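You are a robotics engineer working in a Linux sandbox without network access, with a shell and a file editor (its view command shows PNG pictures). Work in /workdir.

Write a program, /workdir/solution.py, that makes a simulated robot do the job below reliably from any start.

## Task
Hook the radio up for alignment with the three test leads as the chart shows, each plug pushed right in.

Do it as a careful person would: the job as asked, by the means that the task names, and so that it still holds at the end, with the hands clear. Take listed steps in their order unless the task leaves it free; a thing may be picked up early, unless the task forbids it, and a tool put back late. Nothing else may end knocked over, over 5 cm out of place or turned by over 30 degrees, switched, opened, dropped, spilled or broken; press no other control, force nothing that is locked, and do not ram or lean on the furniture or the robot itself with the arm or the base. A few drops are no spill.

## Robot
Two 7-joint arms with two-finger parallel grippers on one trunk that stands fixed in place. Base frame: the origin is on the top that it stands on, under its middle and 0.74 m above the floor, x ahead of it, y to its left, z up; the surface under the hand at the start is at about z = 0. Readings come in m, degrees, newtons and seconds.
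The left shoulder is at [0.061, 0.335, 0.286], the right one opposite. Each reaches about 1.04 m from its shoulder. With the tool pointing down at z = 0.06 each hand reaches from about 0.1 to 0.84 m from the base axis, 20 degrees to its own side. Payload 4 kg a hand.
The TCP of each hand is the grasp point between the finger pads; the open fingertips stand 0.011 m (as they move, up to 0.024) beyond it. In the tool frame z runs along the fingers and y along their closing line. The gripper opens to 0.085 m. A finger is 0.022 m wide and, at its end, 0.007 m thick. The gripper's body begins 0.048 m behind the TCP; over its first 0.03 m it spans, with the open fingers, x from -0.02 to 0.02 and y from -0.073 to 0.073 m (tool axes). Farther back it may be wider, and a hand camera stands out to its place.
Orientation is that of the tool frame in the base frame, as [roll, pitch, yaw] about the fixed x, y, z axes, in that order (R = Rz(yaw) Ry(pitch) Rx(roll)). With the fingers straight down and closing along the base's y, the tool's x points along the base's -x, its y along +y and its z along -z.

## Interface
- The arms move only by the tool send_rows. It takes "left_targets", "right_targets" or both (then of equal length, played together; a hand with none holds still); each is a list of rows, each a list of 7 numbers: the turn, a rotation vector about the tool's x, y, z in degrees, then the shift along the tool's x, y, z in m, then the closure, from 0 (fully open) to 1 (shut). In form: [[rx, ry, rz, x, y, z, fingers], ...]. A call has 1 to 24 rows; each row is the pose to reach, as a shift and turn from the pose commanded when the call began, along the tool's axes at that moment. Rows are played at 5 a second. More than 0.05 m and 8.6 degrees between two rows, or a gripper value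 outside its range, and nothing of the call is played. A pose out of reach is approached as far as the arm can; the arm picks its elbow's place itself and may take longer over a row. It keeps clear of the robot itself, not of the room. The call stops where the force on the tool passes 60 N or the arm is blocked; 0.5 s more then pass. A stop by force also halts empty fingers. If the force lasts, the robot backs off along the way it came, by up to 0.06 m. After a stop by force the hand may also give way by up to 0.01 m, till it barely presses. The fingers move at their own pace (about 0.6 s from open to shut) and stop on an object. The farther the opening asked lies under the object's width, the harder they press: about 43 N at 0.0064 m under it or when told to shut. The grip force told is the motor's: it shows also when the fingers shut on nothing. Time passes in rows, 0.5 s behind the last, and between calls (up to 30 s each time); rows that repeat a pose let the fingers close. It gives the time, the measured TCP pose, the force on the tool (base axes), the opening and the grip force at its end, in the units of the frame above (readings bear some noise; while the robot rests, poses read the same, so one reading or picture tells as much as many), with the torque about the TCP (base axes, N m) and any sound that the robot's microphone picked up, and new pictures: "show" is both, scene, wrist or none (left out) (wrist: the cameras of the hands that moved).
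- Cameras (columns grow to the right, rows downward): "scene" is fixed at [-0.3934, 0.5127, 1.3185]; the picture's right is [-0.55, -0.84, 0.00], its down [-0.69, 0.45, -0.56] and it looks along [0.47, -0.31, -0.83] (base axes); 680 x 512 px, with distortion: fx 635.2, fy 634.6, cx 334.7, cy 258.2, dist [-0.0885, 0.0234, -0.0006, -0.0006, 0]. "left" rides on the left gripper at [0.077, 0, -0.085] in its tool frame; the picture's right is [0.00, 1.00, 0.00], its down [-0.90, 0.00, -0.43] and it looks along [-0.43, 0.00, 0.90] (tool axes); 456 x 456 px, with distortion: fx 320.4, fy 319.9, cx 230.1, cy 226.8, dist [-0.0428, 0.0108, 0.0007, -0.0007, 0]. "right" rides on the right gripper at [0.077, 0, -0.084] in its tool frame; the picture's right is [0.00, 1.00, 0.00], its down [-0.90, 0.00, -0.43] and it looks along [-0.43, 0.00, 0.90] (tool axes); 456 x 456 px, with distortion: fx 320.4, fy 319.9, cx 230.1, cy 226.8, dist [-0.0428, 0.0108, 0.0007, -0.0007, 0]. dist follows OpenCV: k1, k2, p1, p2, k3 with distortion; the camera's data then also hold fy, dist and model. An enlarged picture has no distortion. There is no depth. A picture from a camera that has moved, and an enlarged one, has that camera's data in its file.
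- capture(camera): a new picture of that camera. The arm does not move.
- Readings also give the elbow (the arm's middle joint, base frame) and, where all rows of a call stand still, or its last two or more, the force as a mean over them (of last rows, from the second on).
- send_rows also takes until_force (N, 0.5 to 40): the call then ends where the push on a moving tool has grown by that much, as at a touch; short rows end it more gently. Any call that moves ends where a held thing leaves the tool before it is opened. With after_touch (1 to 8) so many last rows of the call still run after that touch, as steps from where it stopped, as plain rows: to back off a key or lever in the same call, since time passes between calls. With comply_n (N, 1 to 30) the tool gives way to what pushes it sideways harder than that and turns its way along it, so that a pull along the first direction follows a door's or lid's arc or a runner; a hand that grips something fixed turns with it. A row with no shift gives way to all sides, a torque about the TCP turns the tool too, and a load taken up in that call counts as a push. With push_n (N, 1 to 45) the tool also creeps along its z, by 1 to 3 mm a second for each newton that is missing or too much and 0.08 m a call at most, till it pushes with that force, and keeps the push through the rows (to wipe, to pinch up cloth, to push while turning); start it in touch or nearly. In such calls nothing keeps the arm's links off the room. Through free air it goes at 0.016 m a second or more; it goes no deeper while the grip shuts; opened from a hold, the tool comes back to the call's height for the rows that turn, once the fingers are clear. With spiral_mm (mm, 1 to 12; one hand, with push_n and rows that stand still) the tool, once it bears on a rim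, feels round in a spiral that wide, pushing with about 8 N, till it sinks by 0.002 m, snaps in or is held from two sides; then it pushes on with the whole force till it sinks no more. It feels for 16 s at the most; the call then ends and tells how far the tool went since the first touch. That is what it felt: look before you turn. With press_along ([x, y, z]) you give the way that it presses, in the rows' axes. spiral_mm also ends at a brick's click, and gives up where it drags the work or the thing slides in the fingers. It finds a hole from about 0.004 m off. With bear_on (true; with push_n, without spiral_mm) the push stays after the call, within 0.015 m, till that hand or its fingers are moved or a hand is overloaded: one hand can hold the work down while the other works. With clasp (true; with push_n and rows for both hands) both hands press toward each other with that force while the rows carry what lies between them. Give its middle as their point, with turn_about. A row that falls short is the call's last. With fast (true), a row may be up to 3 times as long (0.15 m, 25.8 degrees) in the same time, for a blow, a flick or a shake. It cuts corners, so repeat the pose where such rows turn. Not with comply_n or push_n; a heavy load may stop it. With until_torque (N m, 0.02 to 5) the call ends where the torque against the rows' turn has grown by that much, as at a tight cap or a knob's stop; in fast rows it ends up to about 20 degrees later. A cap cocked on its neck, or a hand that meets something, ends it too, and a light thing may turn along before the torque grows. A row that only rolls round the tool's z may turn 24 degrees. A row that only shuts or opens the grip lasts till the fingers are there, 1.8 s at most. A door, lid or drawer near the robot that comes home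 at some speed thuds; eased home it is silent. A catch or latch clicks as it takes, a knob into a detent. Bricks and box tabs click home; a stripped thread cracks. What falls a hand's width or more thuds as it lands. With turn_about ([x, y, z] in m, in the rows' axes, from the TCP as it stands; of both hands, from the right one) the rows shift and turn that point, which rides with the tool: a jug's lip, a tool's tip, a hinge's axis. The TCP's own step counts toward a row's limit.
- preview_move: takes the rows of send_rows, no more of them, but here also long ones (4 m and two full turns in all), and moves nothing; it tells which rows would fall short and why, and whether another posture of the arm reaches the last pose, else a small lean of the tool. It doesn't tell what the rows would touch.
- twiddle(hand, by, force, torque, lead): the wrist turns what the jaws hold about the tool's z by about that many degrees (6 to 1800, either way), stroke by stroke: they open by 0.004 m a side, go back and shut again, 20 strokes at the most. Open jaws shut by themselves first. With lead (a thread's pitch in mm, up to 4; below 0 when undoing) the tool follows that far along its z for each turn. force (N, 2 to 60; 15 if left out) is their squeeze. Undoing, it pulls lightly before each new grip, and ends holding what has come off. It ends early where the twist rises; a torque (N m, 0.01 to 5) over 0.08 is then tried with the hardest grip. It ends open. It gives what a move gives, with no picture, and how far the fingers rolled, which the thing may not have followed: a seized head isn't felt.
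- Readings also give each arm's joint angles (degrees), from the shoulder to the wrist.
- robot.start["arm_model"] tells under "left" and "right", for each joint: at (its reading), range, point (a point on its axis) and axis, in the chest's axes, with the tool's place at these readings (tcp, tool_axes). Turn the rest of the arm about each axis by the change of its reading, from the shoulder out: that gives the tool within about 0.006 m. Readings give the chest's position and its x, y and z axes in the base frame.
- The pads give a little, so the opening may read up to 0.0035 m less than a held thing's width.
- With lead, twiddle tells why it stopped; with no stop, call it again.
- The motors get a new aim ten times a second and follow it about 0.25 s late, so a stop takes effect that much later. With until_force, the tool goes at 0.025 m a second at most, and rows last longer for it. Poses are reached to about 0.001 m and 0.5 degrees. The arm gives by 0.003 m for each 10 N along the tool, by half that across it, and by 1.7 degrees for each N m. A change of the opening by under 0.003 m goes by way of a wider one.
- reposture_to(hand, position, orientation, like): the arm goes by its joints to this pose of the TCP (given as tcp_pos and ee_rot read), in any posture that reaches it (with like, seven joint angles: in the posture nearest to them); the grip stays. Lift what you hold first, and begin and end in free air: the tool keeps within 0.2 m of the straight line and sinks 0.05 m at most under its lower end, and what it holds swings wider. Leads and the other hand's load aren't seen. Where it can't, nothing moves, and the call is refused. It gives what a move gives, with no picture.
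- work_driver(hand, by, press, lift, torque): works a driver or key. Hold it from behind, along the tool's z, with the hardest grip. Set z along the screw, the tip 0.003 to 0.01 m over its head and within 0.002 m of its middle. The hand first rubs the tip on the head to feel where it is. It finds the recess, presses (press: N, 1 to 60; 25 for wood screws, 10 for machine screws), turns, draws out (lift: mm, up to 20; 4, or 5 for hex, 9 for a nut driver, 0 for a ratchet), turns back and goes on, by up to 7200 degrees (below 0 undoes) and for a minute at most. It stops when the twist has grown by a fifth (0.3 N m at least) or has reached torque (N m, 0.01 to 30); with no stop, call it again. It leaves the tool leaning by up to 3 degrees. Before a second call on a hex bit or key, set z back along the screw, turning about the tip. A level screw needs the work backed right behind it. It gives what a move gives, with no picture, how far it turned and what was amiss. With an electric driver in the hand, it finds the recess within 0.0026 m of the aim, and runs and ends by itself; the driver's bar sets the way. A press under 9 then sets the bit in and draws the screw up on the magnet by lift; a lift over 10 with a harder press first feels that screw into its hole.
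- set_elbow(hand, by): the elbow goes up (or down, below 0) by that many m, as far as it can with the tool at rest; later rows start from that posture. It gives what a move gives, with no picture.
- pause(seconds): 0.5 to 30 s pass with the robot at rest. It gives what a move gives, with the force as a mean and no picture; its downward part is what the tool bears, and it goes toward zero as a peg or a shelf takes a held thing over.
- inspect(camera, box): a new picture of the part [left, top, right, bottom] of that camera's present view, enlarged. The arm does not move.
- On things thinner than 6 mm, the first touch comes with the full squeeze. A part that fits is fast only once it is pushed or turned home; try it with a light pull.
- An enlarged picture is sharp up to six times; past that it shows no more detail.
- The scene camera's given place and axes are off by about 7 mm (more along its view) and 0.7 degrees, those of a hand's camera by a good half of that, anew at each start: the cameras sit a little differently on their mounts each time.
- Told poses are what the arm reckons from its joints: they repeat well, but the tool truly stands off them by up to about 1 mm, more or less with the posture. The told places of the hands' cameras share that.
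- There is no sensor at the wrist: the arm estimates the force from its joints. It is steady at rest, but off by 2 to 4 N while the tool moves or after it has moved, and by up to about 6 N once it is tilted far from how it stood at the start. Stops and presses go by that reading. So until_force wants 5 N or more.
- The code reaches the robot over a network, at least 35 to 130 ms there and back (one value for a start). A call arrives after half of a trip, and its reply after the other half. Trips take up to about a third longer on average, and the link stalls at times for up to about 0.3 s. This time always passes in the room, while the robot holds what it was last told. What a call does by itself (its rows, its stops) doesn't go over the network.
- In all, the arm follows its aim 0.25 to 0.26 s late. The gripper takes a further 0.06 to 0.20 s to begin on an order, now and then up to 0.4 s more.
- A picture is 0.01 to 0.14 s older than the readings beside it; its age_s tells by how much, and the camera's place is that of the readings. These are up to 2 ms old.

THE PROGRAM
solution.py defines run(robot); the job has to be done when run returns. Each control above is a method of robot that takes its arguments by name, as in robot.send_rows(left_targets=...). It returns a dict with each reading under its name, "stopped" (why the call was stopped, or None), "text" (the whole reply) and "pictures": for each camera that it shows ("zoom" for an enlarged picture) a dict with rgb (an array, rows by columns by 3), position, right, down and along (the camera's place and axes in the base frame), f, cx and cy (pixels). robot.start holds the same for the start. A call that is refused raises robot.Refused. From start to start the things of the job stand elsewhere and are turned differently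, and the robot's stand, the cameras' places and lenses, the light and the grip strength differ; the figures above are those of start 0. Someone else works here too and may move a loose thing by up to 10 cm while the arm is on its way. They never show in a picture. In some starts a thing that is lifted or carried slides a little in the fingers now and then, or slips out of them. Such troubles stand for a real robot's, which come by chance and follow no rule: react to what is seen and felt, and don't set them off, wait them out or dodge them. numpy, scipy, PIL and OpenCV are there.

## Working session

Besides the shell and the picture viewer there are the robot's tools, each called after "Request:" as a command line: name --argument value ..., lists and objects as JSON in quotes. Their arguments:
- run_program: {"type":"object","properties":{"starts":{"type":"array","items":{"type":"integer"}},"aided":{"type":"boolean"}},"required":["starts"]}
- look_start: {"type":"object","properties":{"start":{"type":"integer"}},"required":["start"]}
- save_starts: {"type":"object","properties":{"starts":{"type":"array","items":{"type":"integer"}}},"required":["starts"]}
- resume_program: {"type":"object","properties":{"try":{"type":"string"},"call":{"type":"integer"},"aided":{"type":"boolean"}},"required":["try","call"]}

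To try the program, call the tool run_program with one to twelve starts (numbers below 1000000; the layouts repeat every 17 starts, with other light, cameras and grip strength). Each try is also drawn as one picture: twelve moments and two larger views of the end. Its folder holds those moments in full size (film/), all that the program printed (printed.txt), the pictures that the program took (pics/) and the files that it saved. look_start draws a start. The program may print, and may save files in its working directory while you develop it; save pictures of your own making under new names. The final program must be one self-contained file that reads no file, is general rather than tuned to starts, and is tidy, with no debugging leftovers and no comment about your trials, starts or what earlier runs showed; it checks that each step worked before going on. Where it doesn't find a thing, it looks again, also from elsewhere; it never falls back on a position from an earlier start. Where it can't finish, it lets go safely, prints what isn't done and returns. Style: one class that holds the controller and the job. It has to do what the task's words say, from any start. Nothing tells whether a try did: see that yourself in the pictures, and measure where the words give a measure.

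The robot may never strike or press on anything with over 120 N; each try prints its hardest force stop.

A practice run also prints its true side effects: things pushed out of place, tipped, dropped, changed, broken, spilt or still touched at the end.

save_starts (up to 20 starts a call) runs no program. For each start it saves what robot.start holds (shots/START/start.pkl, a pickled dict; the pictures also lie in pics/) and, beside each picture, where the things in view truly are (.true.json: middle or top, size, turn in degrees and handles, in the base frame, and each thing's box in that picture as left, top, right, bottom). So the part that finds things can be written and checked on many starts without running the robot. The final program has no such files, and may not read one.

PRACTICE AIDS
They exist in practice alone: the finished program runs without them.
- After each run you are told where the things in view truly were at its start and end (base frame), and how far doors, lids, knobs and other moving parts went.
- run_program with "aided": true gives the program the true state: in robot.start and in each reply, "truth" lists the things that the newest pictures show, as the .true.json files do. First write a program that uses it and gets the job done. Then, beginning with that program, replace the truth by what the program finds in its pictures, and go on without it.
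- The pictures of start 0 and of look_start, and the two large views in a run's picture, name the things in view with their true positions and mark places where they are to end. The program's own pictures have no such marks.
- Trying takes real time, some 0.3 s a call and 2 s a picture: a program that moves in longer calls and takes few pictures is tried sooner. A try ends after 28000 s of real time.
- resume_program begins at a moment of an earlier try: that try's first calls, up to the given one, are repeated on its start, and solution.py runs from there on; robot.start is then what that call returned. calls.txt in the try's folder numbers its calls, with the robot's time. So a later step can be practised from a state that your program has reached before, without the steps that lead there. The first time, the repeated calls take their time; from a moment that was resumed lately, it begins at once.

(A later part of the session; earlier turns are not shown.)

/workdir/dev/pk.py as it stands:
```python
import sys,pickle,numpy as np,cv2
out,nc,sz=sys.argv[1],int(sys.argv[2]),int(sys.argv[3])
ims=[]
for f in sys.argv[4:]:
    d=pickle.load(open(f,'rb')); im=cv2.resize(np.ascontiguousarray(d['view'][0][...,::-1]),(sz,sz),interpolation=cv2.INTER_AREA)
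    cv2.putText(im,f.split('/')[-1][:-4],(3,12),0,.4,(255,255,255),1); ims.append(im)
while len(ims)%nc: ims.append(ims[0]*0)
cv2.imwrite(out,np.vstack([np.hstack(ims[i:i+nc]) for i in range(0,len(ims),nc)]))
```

```bash
cd /workdir && cat dev/p6_job.py
```

```text
    # ------------------------------------------------------------ taking a lead

    def empty_sockets(self):
        """The sockets that still wait for a plug of the lead, by the side that they are on."""
        return {side: name for side, name in CHART[self.colour].items() if name not in self.seated}

    def anchor(self, hand):
        """Where the other end of the lead is held or plugged in; None if it is loose."""
        if self.held[OTHER[hand]] is not None:
            return self.held_plug(OTHER[hand]).centre
        for name in CHART[self.colour].values():
            if name in self.seated:
                return self.socket(name) + UP * BODY_LENGTH / 2
        return None

    def grips_well(self, hand, depth=0.001):
        """Whether the plug can be pushed in as it sits in the fingers: well slanted, and that deep in the pads."""
        grip = self.held[hand]
        return 12 < grip_slant(grip) < 54 and (grip.centre - grip_place(grip_slant(grip), 0)) @ grip.top > depth

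    def close_on(self, hand, plug):
        """Shuts the fingers on the plug and checks by their opening that they have its body."""
        self.set_opening(hand, 0.0)
        if not self.has_body(hand):
            self.let_go(hand)
            raise Setback(f"the {hand} hand missed the {self.colour} plug")
        tcp, axes = self.pose(hand)
        along = unit(plug.along @ axes * [1, 0, 1])
        self.held[hand] = Plug((plug.centre - tcp) @ axes * [1, 0, 1], np.cross(LEFT, along), LEFT, along)

    def let_go(self, hand):
        """Opens the fingers and draws the hand back."""
        self.set_opening(hand, PLUG_OPENING)
        tcp, axes = self.pose(hand)
        self.slide(hand, tcp - 0.06 * axes[:, 2])

    def grasp_goals(self, plug, slants):
        """Goals just over a resting plug, from which the fingertips come down to a grip with these slants."""
        floor = plug.centre[2] - box_distance(plug.centre, self.obstacles())
        lying, level, goals = is_lying(plug), plug_at(plug.centre, plug.along), []
        if lying:
            manners = [(0, skew, 0) for skew in (0, -12, 12, -24, 24)] + [(0, 0, -0.007), (0, 0, 0.007)]
        else:
            manners = [(roll, 0, 0) for roll in range(-180, 180, 30)]
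        for slant, (roll, skew, aside) in product(slants, manners):
            along = turn(UP * np.radians(skew)) @ plug.along
            axes = slanted_axes(along, turn(along * np.radians(roll)) @ level.top, slant)
            grip = plug.centre + aside * level.across - axes @ grip_place(slant, 0.0062)
            if lying:
                grip[2] = np.clip(floor + 0.0008 + finger_drop(axes), grip[2] - 0.003, grip[2])
            back = 0.05 * unit(UP - axes[:, 2])
            cost = abs(slant - 35) / 10 + abs(skew) / 6 + abs(roll) / 90 * (1 - abs(plug.along[2])) + 300 * abs(aside)
            goals.append(Goal(grip + back, axes, cost, (grip, grip + back + 0.03 * UP), 1.5))
        return goals

    def choose_grip(self, plugs):
        """The hand, the plug and the slants for the best grip on one of the plugs; None if there is no grip."""
        middle = np.mean([plug.centre for plug in plugs], 0)
        for slants in (SLANTS, SLANTS + STEEP_SLANTS):
            options = []
            for plug, hand in product(plugs, HANDS):
                if SIDE[hand] * plug.centre[1] > -0.3:
                    self.set_opening(hand, PLUG_OPENING)
                    cost = self.postures(hand, self.grasp_goals(plug, slants))[2].min(initial=np.inf)
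                    cost -= 5 * SIDE[hand] * np.clip(plug.centre[1], -0.2, 0.2)
                    # The bend that a lead has from lying decides which way its slack tends to fall in the end.
                    falls_ahead = SIDE[hand] * np.cross(plug.along, middle - plug.centre)[2] > 0
                    options.append((cost - 10 * falls_ahead, hand, plug))
            cost, hand, plug = min(options, key=lambda option: option[0])
            if np.isfinite(cost):
                return hand, plug, slants
        return None

    def draw_aside(self, hand, plug, clutter):
        """Sets the gap between the fingertips on top of a plug that is hemmed in, and draws it to a freer place."""
        if not is_lying(plug):
            raise Setback(f"the fingers have no room at the {self.colour} plug")
        anchor, level, goals = self.anchor(hand), plug_at(plug.centre, unit(plug.along * [1, 1, 0])), []
        touch = plug.centre + UP * (BODY_WIDTH / 2 + FINGERTIP - 0.001)
        for shift in np.vstack([ring(0.022, 14), ring(0.04, 14)])[:, :2] @ [level.along, level.across]:
            there = plug._replace(centre=plug.centre + shift)
            if anchor is not None and norm(there.centre - anchor) > LEAD_SPAN:
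                continue
            room = box_distance(there.centre + np.vstack([ring(0.008, 8), ring(0.035, 8)]), self.obstacles())
            shoved = np.sum(norm(clutter - plug.centre - shift / 2) < 0.012)
            cost = ((crowding(there, clutter) + shoved) / 5 + np.sum(np.abs(room - BODY_WIDTH / 2) > 0.003)
                    - 20 * shift @ level.along)
            goals += [Goal(touch + 0.04 * UP, slanted_axes(-UP, facing, 0), cost, (touch, touch + shift))
                      for facing in (level.along, -level.along)]
        self.draws += 1
        self.park(OTHER[hand])
        self.set_opening(hand, 0.009)
        shift = self.travel(hand, goals, f"draw the {self.colour} plug aside").then[1] - touch
        if self.feel(hand, touch) < 0.005:
            self.send(hand, np.outer(np.clip(np.arange(-3, 14) / 12, 0, 1), shift), push_n=6)
        self.set_opening(hand, 0.013)
        self.slide(hand, self.pose(hand)[0] + 0.06 * UP)

    def take(self, hand, plug, slants):
        """Takes the plug off whatever it lies on, unless it first needs more room for the fingers."""
        self.park(OTHER[hand])
        for _ in range(4):
            goal = self.travel(hand, self.grasp_goals(plug, slants), f"the {self.colour} plug")
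            before, plug = plug, self.look_again(hand, plug)
            if norm(plug.centre - before.centre) < 0.008 and plug.along @ before.along > 0.99:
                break
        else:
            raise Setback(f"the {self.colour} plug does not stay in place")
        shift, clutter = plug.centre - before.centre, see_clutter(self.look(hand, plug.centre, 0.16), plug)
        if is_lying(plug) and crowding(plug, clutter) > 4 and self.draws < 3:
            self.draw_aside(hand, plug, clutter)
        elif self.feel(hand, goal.then[0] + shift) > 0.004:
            self.slide(hand, goal.position)
            self.draw_aside(hand, plug, clutter)
        else:
            self.close_on(hand, plug)
            self.slide(hand, goal.then[1] + shift, pace=0.015)

    def pick_up(self):
        """Finds a loose plug of the lead and takes it, or makes room for that."""
        for plugs in self.search():
            grip = self.choose_grip(plugs)
            if grip:
                return self.take(*grip)
            for hand, plug in product(HANDS if plugs[0].centre[1] > 0 else HANDS[::-1], plugs):
                with suppress(Setback):
                    return self.draw_aside(hand, plug, np.zeros((0, 3)))
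        raise NotFound(f"no {self.colour} plug is found where a hand can grip it")

    def lead_middle(self, colour):
        return np.mean([self.socket(name) for name in CHART[colour].values()], 0)

    def first_hand(self):
        """The hand on whose side the lead's sockets are. It plugs in first, as the other has room to lean back."""
        return "left" if self.lead_middle(self.colour)[1] > 0 else "right"

    def hang(self, hand):
        """Lifts the held plug until the other one hangs free, and brings that over the instruments."""
        def goals_over(spots, ways, wound_cost):
            return [Goal(np.array([*spot, HANG_HEIGHT]) + 0.04 * heading(SIDE[hand] * way),
                         slanted_axes(-UP, heading(SIDE[hand] * way), lean),
                         cost + abs(lean - 20) / 40 + abs(way - 105) / 100, (), wound_cost)
                    for (spot, cost), way, lean in product(spots, ways, (5, 20, 35))]

        self.park(OTHER[hand])
        here = self.held_plug(hand).centre
        spots = [(spot, 15 * norm(spot - here[:2])) for spot in grid((0.2, 0.26, 0.32), here[1] + around(0.1, 0.05))]
        if here[2] < HANG_HEIGHT - 0.1:
            self.travel(hand, goals_over(spots, range(30, 300, 40), 1.0), "lift the lead")
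        if self.joints(hand)[6] > WOUND_WRIST:
            self.travel(hand, goals_over(spots, range(0, 130, 30), 20.0), "unwind its wrist")
        spots, target = [], self.socket(CHART[self.colour][OTHER[hand]])[1]
        for x, y in product((0.22, 0.26, 0.3), around(0.1, 0.05)):
            room = box_distance(np.array([x, target + y, HANG_HEIGHT - HANG_DROP]), self.arches())
            spots.append(((x, target + y), 12 * abs(y) + 10 * abs(x - 0.26) + 60 * max(0.08 - room, 0)))
        self.travel(hand, goals_over(spots, range(45, 130, 15), 20.0), "offer the lead")

    def hand_over(self, giver):
        """Lets the other hand take the plug that hangs from the giver's."""
        hand = OTHER[giver]
        favourite = 45 if hand == self.first_hand() else 80
        self.hang(giver)
        self.set_opening(hand, 0.06)
        tcp, axes = self.pose(giver)
        target = tcp - 0.04 * unit(axes[:, 0] * [1, 1, 0]) - HANG_DROP * UP
        self.travel(hand, [self.view_goal(hand, target, slanted_axes(-UP, heading(SIDE[hand] * way), lean), 0.27,
                                          abs(way - favourite) / 30 + abs(lean - 40) / 20)
                           for way, lean in product(range(-15, 120, 15), (30, 40, 50))], "watch the hanging plug")
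        plug, goals = self.hanging_plug(hand, plug_at(target, -UP), 0.24, 0.008), []
        for way, slant in product(range(-30, 140, 15), (35, 40, 45)):
            axes = slanted_axes(plug.along, heading(SIDE[hand] * way), slant)
            grip = plug.centre - axes @ grip_place(slant, 0.009)
            brushes_cable = max(33 - np.degrees(np.arccos(-axes[2, 2])), 0)
            cost = abs(way - favourite) / 40 + (slant - 35) / 10 + brushes_cable / 3
            goals.append(Goal(grip - 0.05 * axes[:, 2], axes, cost, (grip,), 20.0))
        goal = self.travel(hand, goals, "the hanging plug")
        before, plug = plug, self.hanging_plug(hand, plug, 0.11, 0.002)
        self.slide(hand, goal.then[0] + plug.centre - before.centre, pace=0.012)
        self.close_on(hand, plug)
        self.travel(giver, [Goal(plug.centre + [x, SIDE[giver] * y, z], slanted_axes(-UP, heading(SIDE[giver] * way), 30),
                                 abs(way - 60) / 60 + 10 * (z - y))
                            for x, y, z, way in product((-0.04, 0.02), (0.12, 0.18), (0.08, 0.15), range(15, 120, 15))],
                    "bring its plug down")

    def drape(self, hand, name):
        """Draws the lead out ahead of its seated plug, so that its slack falls away from the robot."""
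        anchor, goals = self.anchor(hand), []
        side = np.sign(self.socket(name)[1] - anchor[1])
        for ahead, aside, way, lean in product((0.1, 0.14, 0.18), (0.1, 0.14), range(60, 160, 15), (15, 30)):
            axes = slanted_axes(-UP, heading(SIDE[hand] * way), lean)
            goals.append(Goal(anchor + [ahead, side * aside, 0.1], axes, abs(way - 120) / 50 + 30 * (0.18 - ahead)))
        self.travel(hand, goals, "lay out the slack")

    def set_down(self, hand):
        """Rests the held plug on a flat place, and returns the goal that leads on to a better grip there."""
        here, anchor, grip, boxes = self.held_plug(hand).centre, self.anchor(hand), self.held[hand], self.obstacles()
        if anchor is None:
            spots = placed(self.board, grid((-0.03, 0.05), SIDE[hand] * np.array([0.42, 0.5]), [0.0]))
            with suppress(Setback):
                self.travel(hand, [Goal(spot + HANG_HEIGHT * UP, slanted_axes(-UP, heading(way), 20))
                                   for spot, way in product(spots, range(0, 360, 45))], "carry the lead aside")
        else:
            spots = anchor + grid((-0.08, 0.0, 0.025, 0.06, 0.085), around(0.2, 0.04), [0.0])
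        rests = [self.rest_place(np.r_[spot[:2], 0.2], -UP) for spot in spots]
        rests = [rest for rest in rests if np.ptp([BODY_WIDTH / 2, *box_distance(rest + ring(0.016, 8), boxes)]) < 0.001]
        slant = max(grip_slant(grip), 38)  # a plug with less slant swivels up as its tip meets the place
        self.held[hand] = Plug(grip.centre, *turn(LEFT * np.radians(slant)).T)
        pivot, goals = max(38 - slant, -40), []
        for rest, way in product(rests, range(0, 360, 30)):
            axes = slanted_axes(heading(way), UP, slant)
            down = rest - axes @ grip.centre
            down[2] = max(down[2], rest[2] - BODY_WIDTH / 2 + finger_drop(axes)) + 0.001
            better = rest + 0.001 * UP - pivoted(axes, pivot)[0] @ grip_place(slant + pivot, 0.0062)
            slack = 0.0 if anchor is None else LEAD_SPAN - (rest - anchor) @ heading(way)
            goals.append(Goal(down + 0.04 * UP, axes, 5 * norm(rest - here) + 5 * slack, (down, better), 1.5, pivot))
        goal = self.travel(hand, goals, "set the plug down")
        self.feel(hand, goal.then[0])
        return goal

    def regrip(self, hand):
        """Rests the plug and, with the fingers barely open round it, shifts the hand to a better grip."""
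        goal = self.set_down(hand)
        plug, (tcp, axes) = self.held_plug(hand), self.pose(hand)
        self.set_opening(hand, 0.019)
        turns = pivoted(axes, np.linspace(0, goal.pivot, 7))
        tips = np.linspace(tcp + FINGERTIP * axes[:, 2], goal.then[1] + FINGERTIP * turns[-1, :, 2], 7)
        self.follow(hand, tips - FINGERTIP * turns[:, :, 2], turns, 0.006)
        self.close_on(hand, plug)
        self.slide(hand, self.pose(hand)[0] + 0.05 * UP, pace=0.015)

    # ------------------------------------------------------------ plugging in

    def socket_goals(self, hand, name, favourite):
        """Goals that hold the plug upright just over the socket, the hand leaning the favourite way if it can."""
        grip, goals = self.held[hand], []
        for way in range(-60, 170, 10):
            axes = slanted_axes(-UP, heading(SIDE[hand] * way), grip_slant(grip))
            home = self.socket(name) + UP * BODY_LENGTH / 2 - axes @ grip.centre
            over = home + UP * (PIN_LENGTH[self.colour] + 0.02)
            home[2] = max(home[2], PANEL_HEIGHT + 0.001 + finger_drop(axes))
            cost = abs(way - favourite) / 40 + max(15 - way, 0) / 15
            goals.append(Goal(over, axes, cost, (home, home - 0.06 * axes[:, 2])))
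        return goals

    def stand_by(self, hand, name, claimed):
        """Brings the hand to where it sees the socket from the side, clear of a posture that the other arm needs.

        It stays far out to its own side, so that the cable has little slack to catch on the fingers.
        """
        target, arm = self.socket(name) + 0.02 * UP, self.arms[OTHER[hand]]
        centres, radii = arm_balls(arm, claimed, tool_balls(PLUG_OPENING))
        crosswise, tool, goals = arm_frames(arm, claimed)[1][0, :, 1], tool_balls(self.width(hand)), []
        ends, distances = ([], (0.37, 0.43)) if self.held[hand] is None else ([target, self.anchor(hand)], (0.25, 0.29, 0.33))
        for way, lean, distance, aside in product(range(0, 115, 15), (20, 35, 50), distances, (-0.35, 0, 0.35)):
            goal = self.view_goal(hand, target, slanted_axes(-UP, heading(SIDE[hand] * way), lean), distance, aside=aside)
            room = ball_gap(goal.position + tool[:, :3] @ goal.axes.T, tool[:, 3], centres[0], radii)
            if room > 0.025 and all(norm(goal.position - end) < LEAD_SPAN for end in ends):
                sideways = abs(unit(goal.position + goal.axes @ self.mounts[hand][0] - target) @ crosswise)
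                outward = min(SIDE[hand] * (goal.position - target)[1], 0.2)
                goals.append(goal._replace(cost=40 * max(0.05 - room, 0) - 15 * outward - 5 * sideways))
        self.travel(hand, goals, f"watch {name}")

    def withdraw(self, hand):
        """Takes the hand off a seated plug and out to its own side, away from the cable."""
        self.let_go(hand)
        tcp, axes = self.pose(hand)
        self.travel(hand, [Goal(tcp + [x, SIDE[hand] * y, z], axes, -20 * y)
                           for x, y, z in product((0.0, 0.04, 0.08), (0.04, 0.08, 0.12), (0.08, 0.14))], "withdraw")

    def set_over(self, hand, place):
        """Holds the plug upright with the tip of its pin at that place."""
        for _ in range(4):
            plug, tip, (tcp, axes) = self.held_plug(hand), self.pin_tip(hand), self.pose(hand)
            if norm((tip - place) * [1, 1, 0.4]) < 0.0007 and plug.along[2] < -0.9998:
                break
            righting = turn(np.cross(plug.along, -UP))
            self.slide(hand, place + righting @ (tcp - tip), righting @ axes, 0.006)

    def push_home(self, hand, mouth):
        """Pushes the plug straight down as far as it goes and eases off again. Tells whether it snapped."""
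        start, rest = self.pose(hand)[0], self.force(hand)[2]
        gap = self.pin_tip(hand)[2] - mouth[2]
        depth = gap + PIN_LENGTH[self.colour]
        sent, sunk, snapped = 0.0, 0.0, False
        step = max(gap, -0.002) + 0.005
        while step > 0.0005 and sent < depth + 0.02:
            count = int(np.ceil(step / 0.0015))
            reply = self.send(hand, -UP * step * np.minimum(np.arange(1, count + 3) / count, 1)[:, None])
            snapped |= "snap" in reply["text"]
            sent += step
            sunk, push = start[2] - self.pose(hand)[0][2], self.force(hand)[2] - rest
            if reply["stopped"] or (push > 9 and not snapped and not self.has_entered(hand, mouth)):
                break
            step = min(0.015, max(depth - sunk - 0.002, 0) + 0.0003 * (24 - push)) if push < 21 else 0
        self.send(hand, UP * np.linspace(0, max(sent - sunk, 0), 5)[1:, None])
        return snapped

    def has_entered(self, hand, mouth):
        """Looks whether the pin has gone into the socket, rather than the plug having given way in the fingers."""
        return (self.sight_grip(hand) and self.pin_tip(hand)[2] < mouth[2] - 0.0035
                and self.held_plug(hand).along[2] < -0.96)

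    def seat(self, hand, mouth, snapped):
        """Lets go of a plug that has entered and looks whether it is right in; pushes it further if it is not."""
        home = mouth + UP * BODY_LENGTH / 2
        for _ in range(3):
            plug = self.held_plug(hand)
            self.set_opening(hand, PLUG_OPENING)
            guesses = [plug._replace(centre=home + height * UP) for height in (0, 0.02)]
            plug, fit = see_plug(self.look(hand, home, 0.09), self.colour, guesses, (0.001, 0.002, 0.01, 0.03, 0.03, 0.1))
            if (plug.centre[2] - home[2] < (0.003 if snapped else 0.0012)) if fit > 0.35 else snapped:
                return True
            if fit < 0.35:
                break
            self.slide(hand, plug.centre - self.pose(hand)[1] @ grip_place(35, 0.009) + 0.003 * UP, pace=0.006)
            self.close_on(hand, plug)
            snapped |= self.push_home(hand, mouth)
        return False

    def comes_off(self, hand, rest):
        """Lifts the plug off its socket with a light pull. If it holds in there, sets it back and says no."""
        start = self.pose(hand)[0]
        for rise in (0.008, 0.02, PIN_LENGTH[self.colour] + 0.015):
            self.slide(hand, start + rise * UP, pace=0.004)
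            if rest - self.force(hand)[2] > 6:
                self.slide(hand, start, pace=0.003)
                return False
        return True

    def insert(self, hand, name):
        """Aims the held plug at the socket under it and pushes, till its pin is in. Tells whether it is right in."""
        for offset in (0, 0, 0.0025, -0.0025, 0.005, -0.005):
            aim = self.sight_plug(hand, name)
            if not aim or not self.grips_well(hand):
                break
            self.set_over(hand, aim.mouth + 0.007 * UP)
            mouth = (self.sight_plug(hand, name, aim) or aim).mouth
            self.set_over(hand, mouth + 0.005 * UP + offset * self.held_plug(hand).top)
            rest = self.force(hand)[2]
            snapped = self.push_home(hand, mouth)
            if snapped or self.has_entered(hand, mouth) or not self.comes_off(hand, rest):
                return self.seat(hand, mouth, snapped)
        self.slide(hand, self.pose(hand)[0] + 0.06 * UP)
        raise Setback(f"the {self.colour} plug does not go into {name}")

    def plug_in(self, hand, name, favourite):
        """Brings the held plug to its socket, with the other hand watching, pushes it home and lets go."""
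        if len(self.empty_sockets()) == 1:
            with suppress(Setback):
                self.drape(hand, name)
        if not self.has_body(hand):
            raise Setback(f"the {self.colour} plug has slipped")
        q, _, cost = self.postures(hand, self.socket_goals(hand, name, favourite), alone=True)
        if not len(q):
            raise Setback(f"the {hand} hand cannot reach {name}")
        self.stand_by(OTHER[hand], name, q[np.argmin(cost + norm(q - self.joints(hand)) / 100)])
        self.follow_instrument(OTHER[hand], name)
        self.travel(hand, self.socket_goals(hand, name, favourite), name)
        if self.insert(hand, name):
            self.seated.add(name)
        self.withdraw(hand)

    # ------------------------------------------------------------ the job

    def holders(self):
        """The hands that have hold of the lead. A hand that has lost it is opened."""
        for hand in HANDS:
            if self.held[hand] is not None:
                self.last_seen[self.colour] = self.pose(hand)[0]
                if not self.has_body(hand):
                    self.wait(1)
                if self.width(hand) < 0.0015:
                    self.set_opening(hand, PLUG_OPENING)
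        return [hand for hand in HANDS if self.held[hand] is not None]

    def next_step(self, setbacks):
        """Does what the lead needs next, whatever state the steps before have left it in."""
        holders, empty = self.holders(), self.empty_sockets()
        if not holders:
            return self.pick_up()
        if len(holders) < len(empty):
            return self.hand_over(holders[0])
        for hand in holders:
            seen = self.sight_grip(hand)
            if len(holders) == 2 and not (seen and self.grips_well(hand, 0.003)):
                return self.let_go(hand)
            if not (seen and self.grips_well(hand)):
                return self.regrip(hand)
        hand, ways = (self.first_hand(), (50, 20, 80)) if len(holders) == 2 else (holders[0], (110, 80, 40))
        return self.plug_in(hand, empty.get(hand) or empty[OTHER[hand]], ways[setbacks % 3])

    def connect(self, colour):
        """Works on one lead until both its plugs are in; puts it down if that does not come about."""
        self.colour, self.draws, setbacks = colour, 0, 0
        for _ in range(20):
            if not self.empty_sockets() or setbacks > 6:
                break
            try:
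                self.next_step(setbacks)
            except Setback as setback:
                setbacks += 4 if isinstance(setback, NotFound) else 1
                print(f"Setback: {setback}.")
        for hand in self.holders():
            with suppress(Setback):
                self.set_down(hand)
            with suppress(Setback):
                self.let_go(hand)

    def run(self):
        try:
            self.survey()
            for colour in 2 * sorted(CHART, key=lambda colour: -abs(self.lead_middle(colour)[1])):
                self.connect(colour)
            for hand in HANDS:
                self.park(hand)
        except Setback as setback:
            print(f"Stopped: {setback}.")
        missing = [f"{colour} plug in {name}" for colour, ends in CHART.items() for name in ends.values()
                   if name not in self.seated]
        print("Not done: " + ", ".join(missing) if missing else "All six plugs are in.")


def run(robot):
    HookUp(robot).run()
```

```bash
cd /workdir && cat dev/p4_ctrl.py; sed -n 50,115p dev/p3_vis.py
```

```text
class HookUp:
    """The controller and the job."""

    def __init__(self, robot):
        self.robot = robot
        self.state = dict(robot.start)
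        self.rng = np.random.default_rng(1)
        self.arms = {hand: read_arm(robot.start, hand) for hand in HANDS}
        self.opening = {hand: FULL_OPENING for hand in HANDS}
        self.held = {hand: None for hand in HANDS}
        self.mounts = {}
        for hand in HANDS:
            tcp, axes = self.pose(hand)
            picture = robot.start["pictures"][hand]
            self.mounts[hand] = axes.T @ (picture["position"] - tcp), axes.T @ picture_axes(picture)
        self.board = None
        self.chart = None
        self.places = {}
        self.seated = set()
        self.colour = None
        self.draws = 0
        self.last_seen = {}

    # ------------------------------------------------------------ readings

    def pose(self, hand):
        axes = Rotation.from_euler("xyz", self.state[f"{hand}_ee_rot"], degrees=True).as_matrix()
        return np.array(self.state[f"{hand}_tcp_pos"], float), axes

    def joints(self, hand):
        return np.array(self.state[f"{hand}_joint angles"], float)

    def force(self, hand):
        return np.array(self.state[f"{hand}_ft_force"], float)

    def width(self, hand):
        return self.state[f"{hand}_width"]

    def has_body(self, hand):
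        return 0.0105 < self.width(hand) < 0.0165

    def held_plug(self, hand):
        """The plug in that hand, in the base frame."""
        return carried(self.held[hand], *self.pose(hand))

    def pin_tip(self, hand):
        plug = self.held_plug(hand)
        return plug.centre + (BODY_LENGTH / 2 + PIN_LENGTH[self.colour]) * plug.along

    def note_held(self, hand, plug):
        """Notes how a plug, given in the base frame, sits in that hand."""
        tcp, axes = self.pose(hand)
        self.held[hand] = carried(plug, -axes.T @ tcp, axes.T)

    def socket(self, name):
        instrument, offset = SOCKETS[name]
        return placed(self.places[instrument], np.array([SOCKET_ROW, offset, PANEL_HEIGHT]))

    # ------------------------------------------------------------ the room

    def obstacles(self):
        """Boxes for bench, walls, shelf, mast and the things of the job; generous ones for what is not found yet."""
        middle, doubt = (0.0, 0.14) if self.board is None else (self.board[1], 0.0)
        boxes = [box([-1, -2, -1], [2, 2, 0]), box([0.70, -2, -1], [2, 2, 2]), box([0.44, -2, 0.69], [1, 2, 1.3]),
                 box([-2, -2, -1], [2, middle + doubt - 0.635, 2]), box([0, middle + 0.68, 0], [1, 2, 0.05]),
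                 box([-0.3, -0.05, 0], [0.06, 0.05, 0.2]), box([-0.4, -0.1, 0.2], [0.0, 0.1, 1.0])]
        if self.board is None:
            boxes.append(box([0.12, -0.5, 0], [0.34, 0.5, 0.09]))
        else:
            boxes.append(box([-0.085, -0.35, 0], [0.085, 0.35, 0.012], *place_frame(self.board)))
        for name, place in self.places.items():
            half = INSTRUMENTS[name][1] / 2
            boxes.append(box([-PANEL_DEPTH / 2, -half, 0], [PANEL_DEPTH / 2, half, PANEL_HEIGHT], *place_frame(place)))
            if name != "speaker":
                boxes.append(box([0.011, -0.065, 0], [0.035, -0.039, 0.081], *place_frame(place)))
        if self.chart is None:
            boxes.append(box([0, -0.5, 0], [0.1, 0.5, CHART_LENGTH], *chart_frame(np.array([0.32, 0, 0]))))
        else:
            half = CHART_WIDTH / 2 + 0.008
            boxes.append(box([-0.008, -half, 0], [0.03, half, CHART_LENGTH + 0.008], *chart_frame(self.chart)))
            boxes.append(box([0.1, -half, 0], [0.2, half, 0.18], *place_frame(self.chart)))
        for name in self.seated:
            boxes.append(box([-0.009, -0.009, 0], [0.009, 0.009, 0.06], self.socket(name)))
        return boxes

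    def arches(self):
        """Boxes round the leads that are in place, which the hands keep out of where they can."""
        ends = [np.array([self.socket(name) for name in pair.values()]) for pair in CHART.values()
                if all(name in self.seated for name in pair.values())]
        return [box(pair.min(0) - [0.015, 0.005, 0], pair.max(0) + [ahead, 0.005, height])
                for pair in ends for ahead, height in ((0.025, 0.14), (0.12, 0.05))]

    def clearance(self, hand, q, alone=False):
        """For each posture the least gap to the room and the robot, and the gap to the leads in place.

        With `alone`, the other arm is taken to have moved out of the way.
        """
        other, parts = OTHER[hand], slice(5 if alone else None)
        tool = tool_balls(self.width(hand))
        if self.held[hand] is not None:
            tip = self.held[hand].centre + self.held[hand].along * (BODY_LENGTH / 2)
            tool = np.vstack([tool, [*tip, 0.0]])
        centres, radii = arm_balls(self.arms[hand], q.reshape(-1, 7), tool)
        beside, beside_radii = arm_balls(self.arms[other], self.joints(other), tool_balls(self.width(other)))
        gap = np.min([(box_distance(centres[:, 5:], self.obstacles()) - radii[5:]).min(1),
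                      ball_gap(centres[:, 5:], radii[5:], beside[0, parts], beside_radii[parts]) - 0.015,
                      ball_gap(centres[:, 16:], radii[16:], centres[:, :9], radii[:9]) - 0.008], 0)
        lead_gap = (box_distance(centres[:, 16:], self.arches()) - radii[16:]).min(1)
        return gap.reshape(q.shape[:-1]), lead_gap.reshape(q.shape[:-1])

    # ------------------------------------------------------------ planning

    def rate(self, hand, q, goals, which, alone=False):
        """Cost of standing at the goals in these postures; infinite where the moves that follow would fail."""
        arm = self.arms[hand]
        track, followed = q[:, None], np.ones(len(q), bool)
        if len(goals[0].then):
            corners = np.array([[goal.position, *goal.then] for goal in goals])[which]
            legs = np.linspace(corners[:, :-1], corners[:, 1:], 4, axis=2)[:, :, 1:].reshape(len(q), -1, 3)
            shares = np.r_[np.zeros(legs.shape[1] - 3), 1 / 3, 2 / 3, 1]
            axes = np.array([pivoted(goal.axes, goal.pivot * shares) for goal in goals])[which]
            after, followed = arm_follow(arm, q, legs, axes)
            track = np.concatenate([track, after], 1)
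        gap, lead_gap = self.clearance(hand, track, alone)
        elbow_height, twist = arm_frames(arm, q)[2][:, 3, 2], (q[:, [0, 2, 4]] / [130, 90, 90]) ** 2
        cost = (np.array([goal.cost for goal in goals])[which]
                + np.maximum(25 - joint_room(arm, track).min(1), 0) ** 2 / 200
                + 40 * np.maximum(0.03 - gap[:, 0], 0) + 40 * np.maximum(0.01 - lead_gap.min(1), 0)
                + 4 * np.maximum(0.62 - elbow_height, 0) + (twist + twist ** 2).sum(1)
                + np.array([goal.wound_cost for goal in goals])[which] * (q[:, 6] > WOUND_WRIST))
        return np.where(followed & (gap[:, 0] > 0.001) & (gap.min(1) > -0.001), cost, np.inf)

    def postures(self, hand, goals, alone=False):
        """Postures that serve any of the goals: the joint angles, their goal and their cost."""
        if not goals:
            return np.zeros((0, 7)), np.zeros(0, int), np.zeros(0)
        q, which = arm_postures(self.arms[hand], np.array([goal.position for goal in goals]),
                                np.array([goal.axes for goal in goals]), self.joints(hand), self.rng,
                                int(np.clip(600 // len(goals), 6, 80)))
        cost = self.rate(hand, q, goals, which, alone) if len(q) else np.zeros(0)
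        usable = np.isfinite(cost)
        return q[usable], which[usable], cost[usable]

    def spares_lead(self, hand, positions, axes, detours, strict):
        """Which paths neither swing the held lead about nor pull it taut; if strict, they must not twist it either."""
        gentle, anchor = detours < (0.07 if strict else 0.15), self.anchor(hand)
        if anchor is not None:
            spans = norm(positions - anchor)
            gentle &= spans.max(1) < np.maximum(spans[:, [0, -1]].max(1), LEAD_SPAN) + 0.01
            if strict:
                gentle &= np.einsum("pkij,pij->pk", axes, axes[:, 0]).min(1) > -0.7
        return gentle

    def plan(self, hand, goals, by_rows, spread):
        """The best of many ways to any of the goals, as its cost, its goal and its postures; None if none is clear.

        Ways run through joint space with one bend. By rows the arm places its elbow itself, so there the postures
        are those that it will take.
        """
        arm, now = self.arms[hand], self.joints(hand)
        q, which, cost = self.postures(hand, goals)
        if not len(q):
            return None
        order = np.argsort(cost + norm(q - now) / 100)
        chosen = np.r_[order[:30], order[(len(order) * self.rng.random(130) ** 3).astype(int)]]
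        q, which, cost = q[chosen], which[chosen], cost[chosen]
        scatter = spread * self.rng.random((len(q), 1, 1)) * (np.arange(len(q)) >= 30)[:, None, None]
        share = np.linspace(0, 1, 33)[1:, None]
        bend = 1 - np.abs(2 * share - 1)
        track = now + share * (q - now)[:, None] + bend * scatter * self.rng.normal(0, 25, (len(q), 1, 7))
        followed = joint_room(arm, track).min(1) > min(JOINT_MARGIN, joint_room(arm, now) - 1)
        positions, axes = arm_frames(arm, track.reshape(-1, 7))[:2]
        positions, axes, gentle = positions.reshape(len(q), -1, 3), axes.reshape(len(q), -1, 3, 3), True
        if self.held[hand] is not None:
            here = arm_frames(arm, now)[0]
            straight = here + share * (positions[:, -1:] - here)
            if by_rows:
                positions = straight + bend * scatter * self.rng.normal([0, 0, 0.01], 0.015, (len(q), 1, 3))
            gentle = self.spares_lead(hand, positions, axes, norm(positions - straight).max(1), spread < 3)
        if by_rows:
            track, followed = arm_follow(arm, now, positions, axes)
        track, which, cost = track[followed & gentle], which[followed & gentle], cost[followed & gentle]
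        if not len(track):
            return None
        if by_rows:
            cost = self.rate(hand, track[:, -1], goals, which)
        gap, lead_gap = self.clearance(hand, track)
        least = np.minimum(0, self.clearance(hand, now[None])[0] - 0.002 + 0.1 * np.maximum(share[:, 0] - 0.1, 0))
        cost = (cost + norm(np.diff(track, axis=1)).sum(1) / 100 + 60 * np.maximum(0.03 - gap, 0).mean(1)
                + 100 * np.maximum(0.02 - lead_gap, 0).mean(1))
        cost[(gap < least).any(1)] = np.inf
        best = np.argmin(cost)
        if np.isinf(cost[best]):
            return None
        return cost[best], goals[which[best]], np.vstack([now, track[best]])

    # ------------------------------------------------------------ moving

    def send(self, hand, shifts, twists=None, **options):
        """Plays shifts and turns (rotation vectors), given in the base axes from the present pose."""
        axes = self.pose(hand)[1]
        shifts = np.atleast_2d(shifts)
        twists = np.zeros_like(shifts) if twists is None else twists
        closure = np.full((len(shifts), 1), 1 - self.opening[hand] / FULL_OPENING)
        rows = np.hstack([np.degrees(twists @ axes), shifts @ axes, closure])
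        try:
            reply = self.robot.send_rows(**{f"{hand}_targets": rows.tolist()}, **options)
        except self.robot.Refused as refusal:
            raise Shortfall(f"a move of the {hand} hand was refused ({refusal})") from refusal
        self.state.update(reply)
        return reply

    def follow(self, hand, positions, axes, pace=0.03):
        """Moves the tool along a path of poses, easing in and out, by `pace` a row at most."""
        turns = Rotation.from_matrix(axes)
        rows = np.maximum(norm(np.diff(positions, axis=0)) / pace,
                          np.degrees((turns[1:] * turns[:-1].inv()).magnitude()) / 7.0)
        clock = np.r_[0, np.cumsum(1.5 * rows + 1e-6)]
        calls = int(np.ceil(clock[-1] / 24))
        count = max(2, int(np.ceil(clock[-1] / calls)))
        share = np.arange(1, count + 1) / count
        for call in range(calls):
            times = np.minimum((call + share ** 2 * (3 - 2 * share)) * clock[-1] / calls, clock[-1])
            tcp, now = self.pose(hand)
            shifts = np.column_stack([np.interp(times, clock, column) for column in np.transpose(positions)]) - tcp
            twists = (Slerp(clock, turns)(times) * Rotation.from_matrix(now.T)).as_rotvec()
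            stopped = self.send(hand, shifts, twists)["stopped"]
            made = self.pose(hand)[0] - tcp
            if stopped and "left the tool" not in stopped:
                back = shifts[:np.argmin(norm(shifts - made))][:-4:-1] - made
                self.send(hand, back if len(back) else -made)
            if stopped:
                raise Setback(stopped)
            if norm(made - shifts[-1]) > 0.008:
                raise Shortfall(f"the {hand} hand fell short")

    def slide(self, hand, position, axes=None, pace=0.02):
        """Moves the tool in a straight line."""
        tcp, now = self.pose(hand)
        self.follow(hand, np.array([tcp, position]), np.array([now, now if axes is None else axes]), pace)

    def feel(self, hand, position):
        """Moves the tool slowly in a straight line that ends at a touch. Returns how far it stayed from the place."""
        way = position - self.pose(hand)[0]
        count = int(np.clip(norm(way) / 0.004, 2, 24))
        self.send(hand, np.outer(np.arange(1, count + 1) / count, way), until_force=12)
        return norm(position - self.pose(hand)[0])

    def swing(self, hand, track):
        """Moves the hand by its joints along a planned way. Tells whether the robot took it."""
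        middle = track[len(track) // 2]
        direct = norm(middle - (track[0] + track[-1]) / 2) < 1
        for q in track[-1:] if direct else (middle, track[-1]):
            position, axes = arm_frames(self.arms[hand], q)[:2]
            orientation = Rotation.from_matrix(axes[0]).as_euler("xyz", degrees=True)
            try:
                self.state.update(self.robot.reposture_to(hand=hand, position=position[0].tolist(),
                                                          orientation=orientation.tolist(), like=q.tolist()))
            except self.robot.Refused:
                return False
            if self.state["stopped"]:
                raise Setback(f"the {hand} arm was stopped ({self.state['stopped']})")
        return True

    def travel(self, hand, goals, what):
        """Brings the hand to the best of the goals that it can get to, and returns that goal."""
        gain, pace = (0.7, 0.045) if self.held[hand] is None else (2.5, 0.022)
        for spread in (0.6, 1.2, 2.0, 3.0, 3.0) if goals else ():
            rows = self.plan(hand, goals, True, spread)
            joints = self.plan(hand, goals, False, spread)
            if joints and (not rows or joints[0] < rows[0] - gain) and self.swing(hand, joints[2]):
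                return joints[1]
            if rows and norm(rows[2][0] - self.joints(hand)) < 1:
                with suppress(Shortfall):
                    self.follow(hand, *arm_frames(self.arms[hand], rows[2])[:2], pace)
                    return rows[1]
        raise Setback(f"the {hand} hand finds no way to {what}")

    def set_opening(self, hand, opening):
        if opening != self.opening[hand]:
            self.opening[hand] = opening
            self.send(hand, np.zeros((2, 3)))
        if opening > 0:
            self.held[hand] = None

    def wait(self, seconds):
        self.state.update(self.robot.pause(seconds=seconds))

    def view_goal(self, hand, target, axes, distance, cost=0.0, aside=0.0):
        """The goal with these tool axes from which the camera sees the target clear of the fingers."""
        place, camera = self.mounts[hand]
        return Goal(target - axes @ (place + distance * camera @ unit([aside, -0.25, 1])), axes, cost)

    def park(self, hand):
        """Takes an empty hand out of the way, to its own side."""
        tcp = self.pose(hand)[0]
        if SIDE[hand] * tcp[1] > 0.29 and tcp[2] > 0.3:
            return
        self.travel(hand, [Goal(np.array([x, SIDE[hand] * y, 0.34]), slanted_axes(-UP, heading(way), 0), 5 * (0.45 - y))
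                           for x, y, way in product((0.3, 0.4), (0.3, 0.37, 0.45), range(0, 360, 45))], "its rest")
    s, c = np.sin(np.radians(slant)), np.cos(np.radians(slant))
    corner = np.array([-0.011 * np.clip((90 - slant) / 25, -1, 1), 0, FINGERTIP])
    return corner + depth * np.array([c, 0, -s]) + 0.003 * np.array([s, 0, c])


def finger_drop(axes):
    """How far the lowest corner of the shut fingertips is under the TCP."""
    return abs(axes[2, 0]) * 0.011 - axes[2, 2] * FINGERTIP


def grip_slant(grip):
    return np.degrees(np.arctan2(grip.along[0], grip.along[2]))


# ---------------------------------------------------------------- pictures

def picture_axes(picture):
    return np.column_stack([picture["right"], picture["down"], picture["along"]])


def project(view, points):
    local = (points - view.position) @ view.axes
    return view.centre + view.focal * local[..., :2] / np.maximum(local[..., 2:], 1e-3)


def sight_line(view, pixel):
    return unit(view.axes @ np.r_[(pixel - view.centre) / view.focal, 1])


def scale_at(view, point):
    """Pixels for each metre at that point."""
    return view.focal / max((point - view.position) @ view.axes[:, 2], 0.03)


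def sample(image, pixels):
    """Values of a picture at rows of pixels; NaN outside it."""
    return cv2.remap(image, np.float32(pixels), None, cv2.INTER_LINEAR, borderValue=(np.nan,) * 3)


def tint(view, colour):
    """How much each pixel has the lead's colour, from 0 to 1."""
    hue, saturation, value = cv2.split(cv2.cvtColor(cv2.GaussianBlur(view.rgb, (0, 0), 0.9), cv2.COLOR_RGB2HSV))
    middle, spread = HUES[colour]
    off = ((hue - middle + 180) % 360 - 180) / spread
    return np.clip((saturation * value / (value + 8) - 0.2) / 0.6, 0, 1) / (1 + off ** 4)


def gloom(view):
    """How dark and grey each pixel is, as sockets and fingers are."""
    _, saturation, value = cv2.split(cv2.cvtColor(cv2.GaussianBlur(view.rgb, (0, 0), 0.9), cv2.COLOR_RGB2HSV))
    return -np.log(value + 8) - saturation * value / (value + 8)


def grid(*ranges):
    return np.stack(np.meshgrid(*ranges, indexing="ij"), -1).reshape(-1, len(ranges))


def around(reach, step):
    return np.arange(-reach, reach + step / 2, step)


def ring(radius, count, height=0.0):
    angles = (np.arange(count) + 0.5) * 2 * np.pi / count
    return np.column_stack([radius * np.cos(angles), radius * np.sin(angles), np.full(count, height)])
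```

```bash
cd /workdir && ls runs/034_start55015/*search* | head -50; python3 dev/pk.py dev/v.png 3 456 runs/034_start55015/d08[3-9]_search*.pkl runs/034_start55015/d09[4-5]_search*.pkl runs/034_start55015/d10[2-3]_search*.pkl runs/034_start55015/d19[4-6]_search*.pkl runs/034_start55015/d20[5-8]_search*.pkl; ls -l dev/v.png; grep -n -A12 "#82 " runs/034_start55015/log.txt
```

```text
runs/034_start55015/d011_search_right.pkl
runs/034_start55015/d012_search_right.pkl
runs/034_start55015/d013_search_right.pkl
runs/034_start55015/d084_search_left.pkl
runs/034_start55015/d087_search_right.pkl
runs/034_start55015/d089_search_left.pkl
runs/034_start55015/d092_search_right.pkl
runs/034_start55015/d095_search_left.pkl
runs/034_start55015/d097_search_right.pkl
runs/034_start55015/d100_search_right.pkl
runs/034_start55015/d103_search_left.pkl
runs/034_start55015/d105_search_right.pkl
runs/034_start55015/d107_search_left.pkl
runs/034_start55015/d110_search_right.pkl
runs/034_start55015/d113_search_left.pkl
runs/034_start55015/d115_search_right.pkl
runs/034_start55015/d117_search_right.pkl
runs/034_start55015/d120_search_left.pkl
runs/034_start55015/d121_search_left.pkl
runs/034_start55015/d122_search_left.pkl
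runs/034_start55015/d123_search_left.pkl
runs/034_start55015/d195_search_left.pkl
runs/034_start55015/d198_search_right.pkl
runs/034_start55015/d200_search_left.pkl
runs/034_start55015/d203_search_right.pkl
runs/034_start55015/d206_search_left.pkl
runs/034_start55015/d207_search_left.pkl
-rw-r--r-- 1 agent agent 2116369 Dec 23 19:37 dev/v.png
107:  #82 171.0 left look for the red lead [0.303 0.402 0.346] way 120 q [   0   -4    1  105   13   86 -121] w 0.0848 cpu 0.4
108-    look 84 search left 
109-  #85 175.1 right look for the red lead [ 0.172 -0.482  0.358] way -0 q [ -2 -35  32 116  10  81  31] w 0.0852 cpu 0.6
110-    look 87 search right 
111-  #87 179.0 left look for the red lead [0.141 0.126 0.348] way 60 q [  35   -5  -42  104    7   90 -137] w 0.0848 cpu 0.6
112-    look 89 search left 
113-  #89 183.6 left its rest [0.301 0.45  0.341] way 135 q [ -12   -6   13  106    1   80 -110] w 0.0848 cpu 0.5
114-  #90 187.4 right look for the red lead [ 0.129 -0.274  0.358] way -60 q [ 18 -42   5 121  -8  91  45] w 0.0852 cpu 0.4
115-    look 92 search right 
116-  #92 191.4 right its rest [ 0.3   -0.45   0.341] way 0 q [ -1  -7  22 106   2  80  23] w 0.0852 cpu 0.4
117-  #93 195.8 left look for the red lead [0.396 0.372 0.347] way 60 q [  4  -2  -1 103  14  73 -69] w 0.0848 cpu 0.4
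118-    look 95 search left 
119-  #95 197.7 right look for the red lead [ 0.343 -0.455  0.359] way -0 q [ -2 -12  24 108  -2  69  26] w 0.0852 cpu 0.4
```

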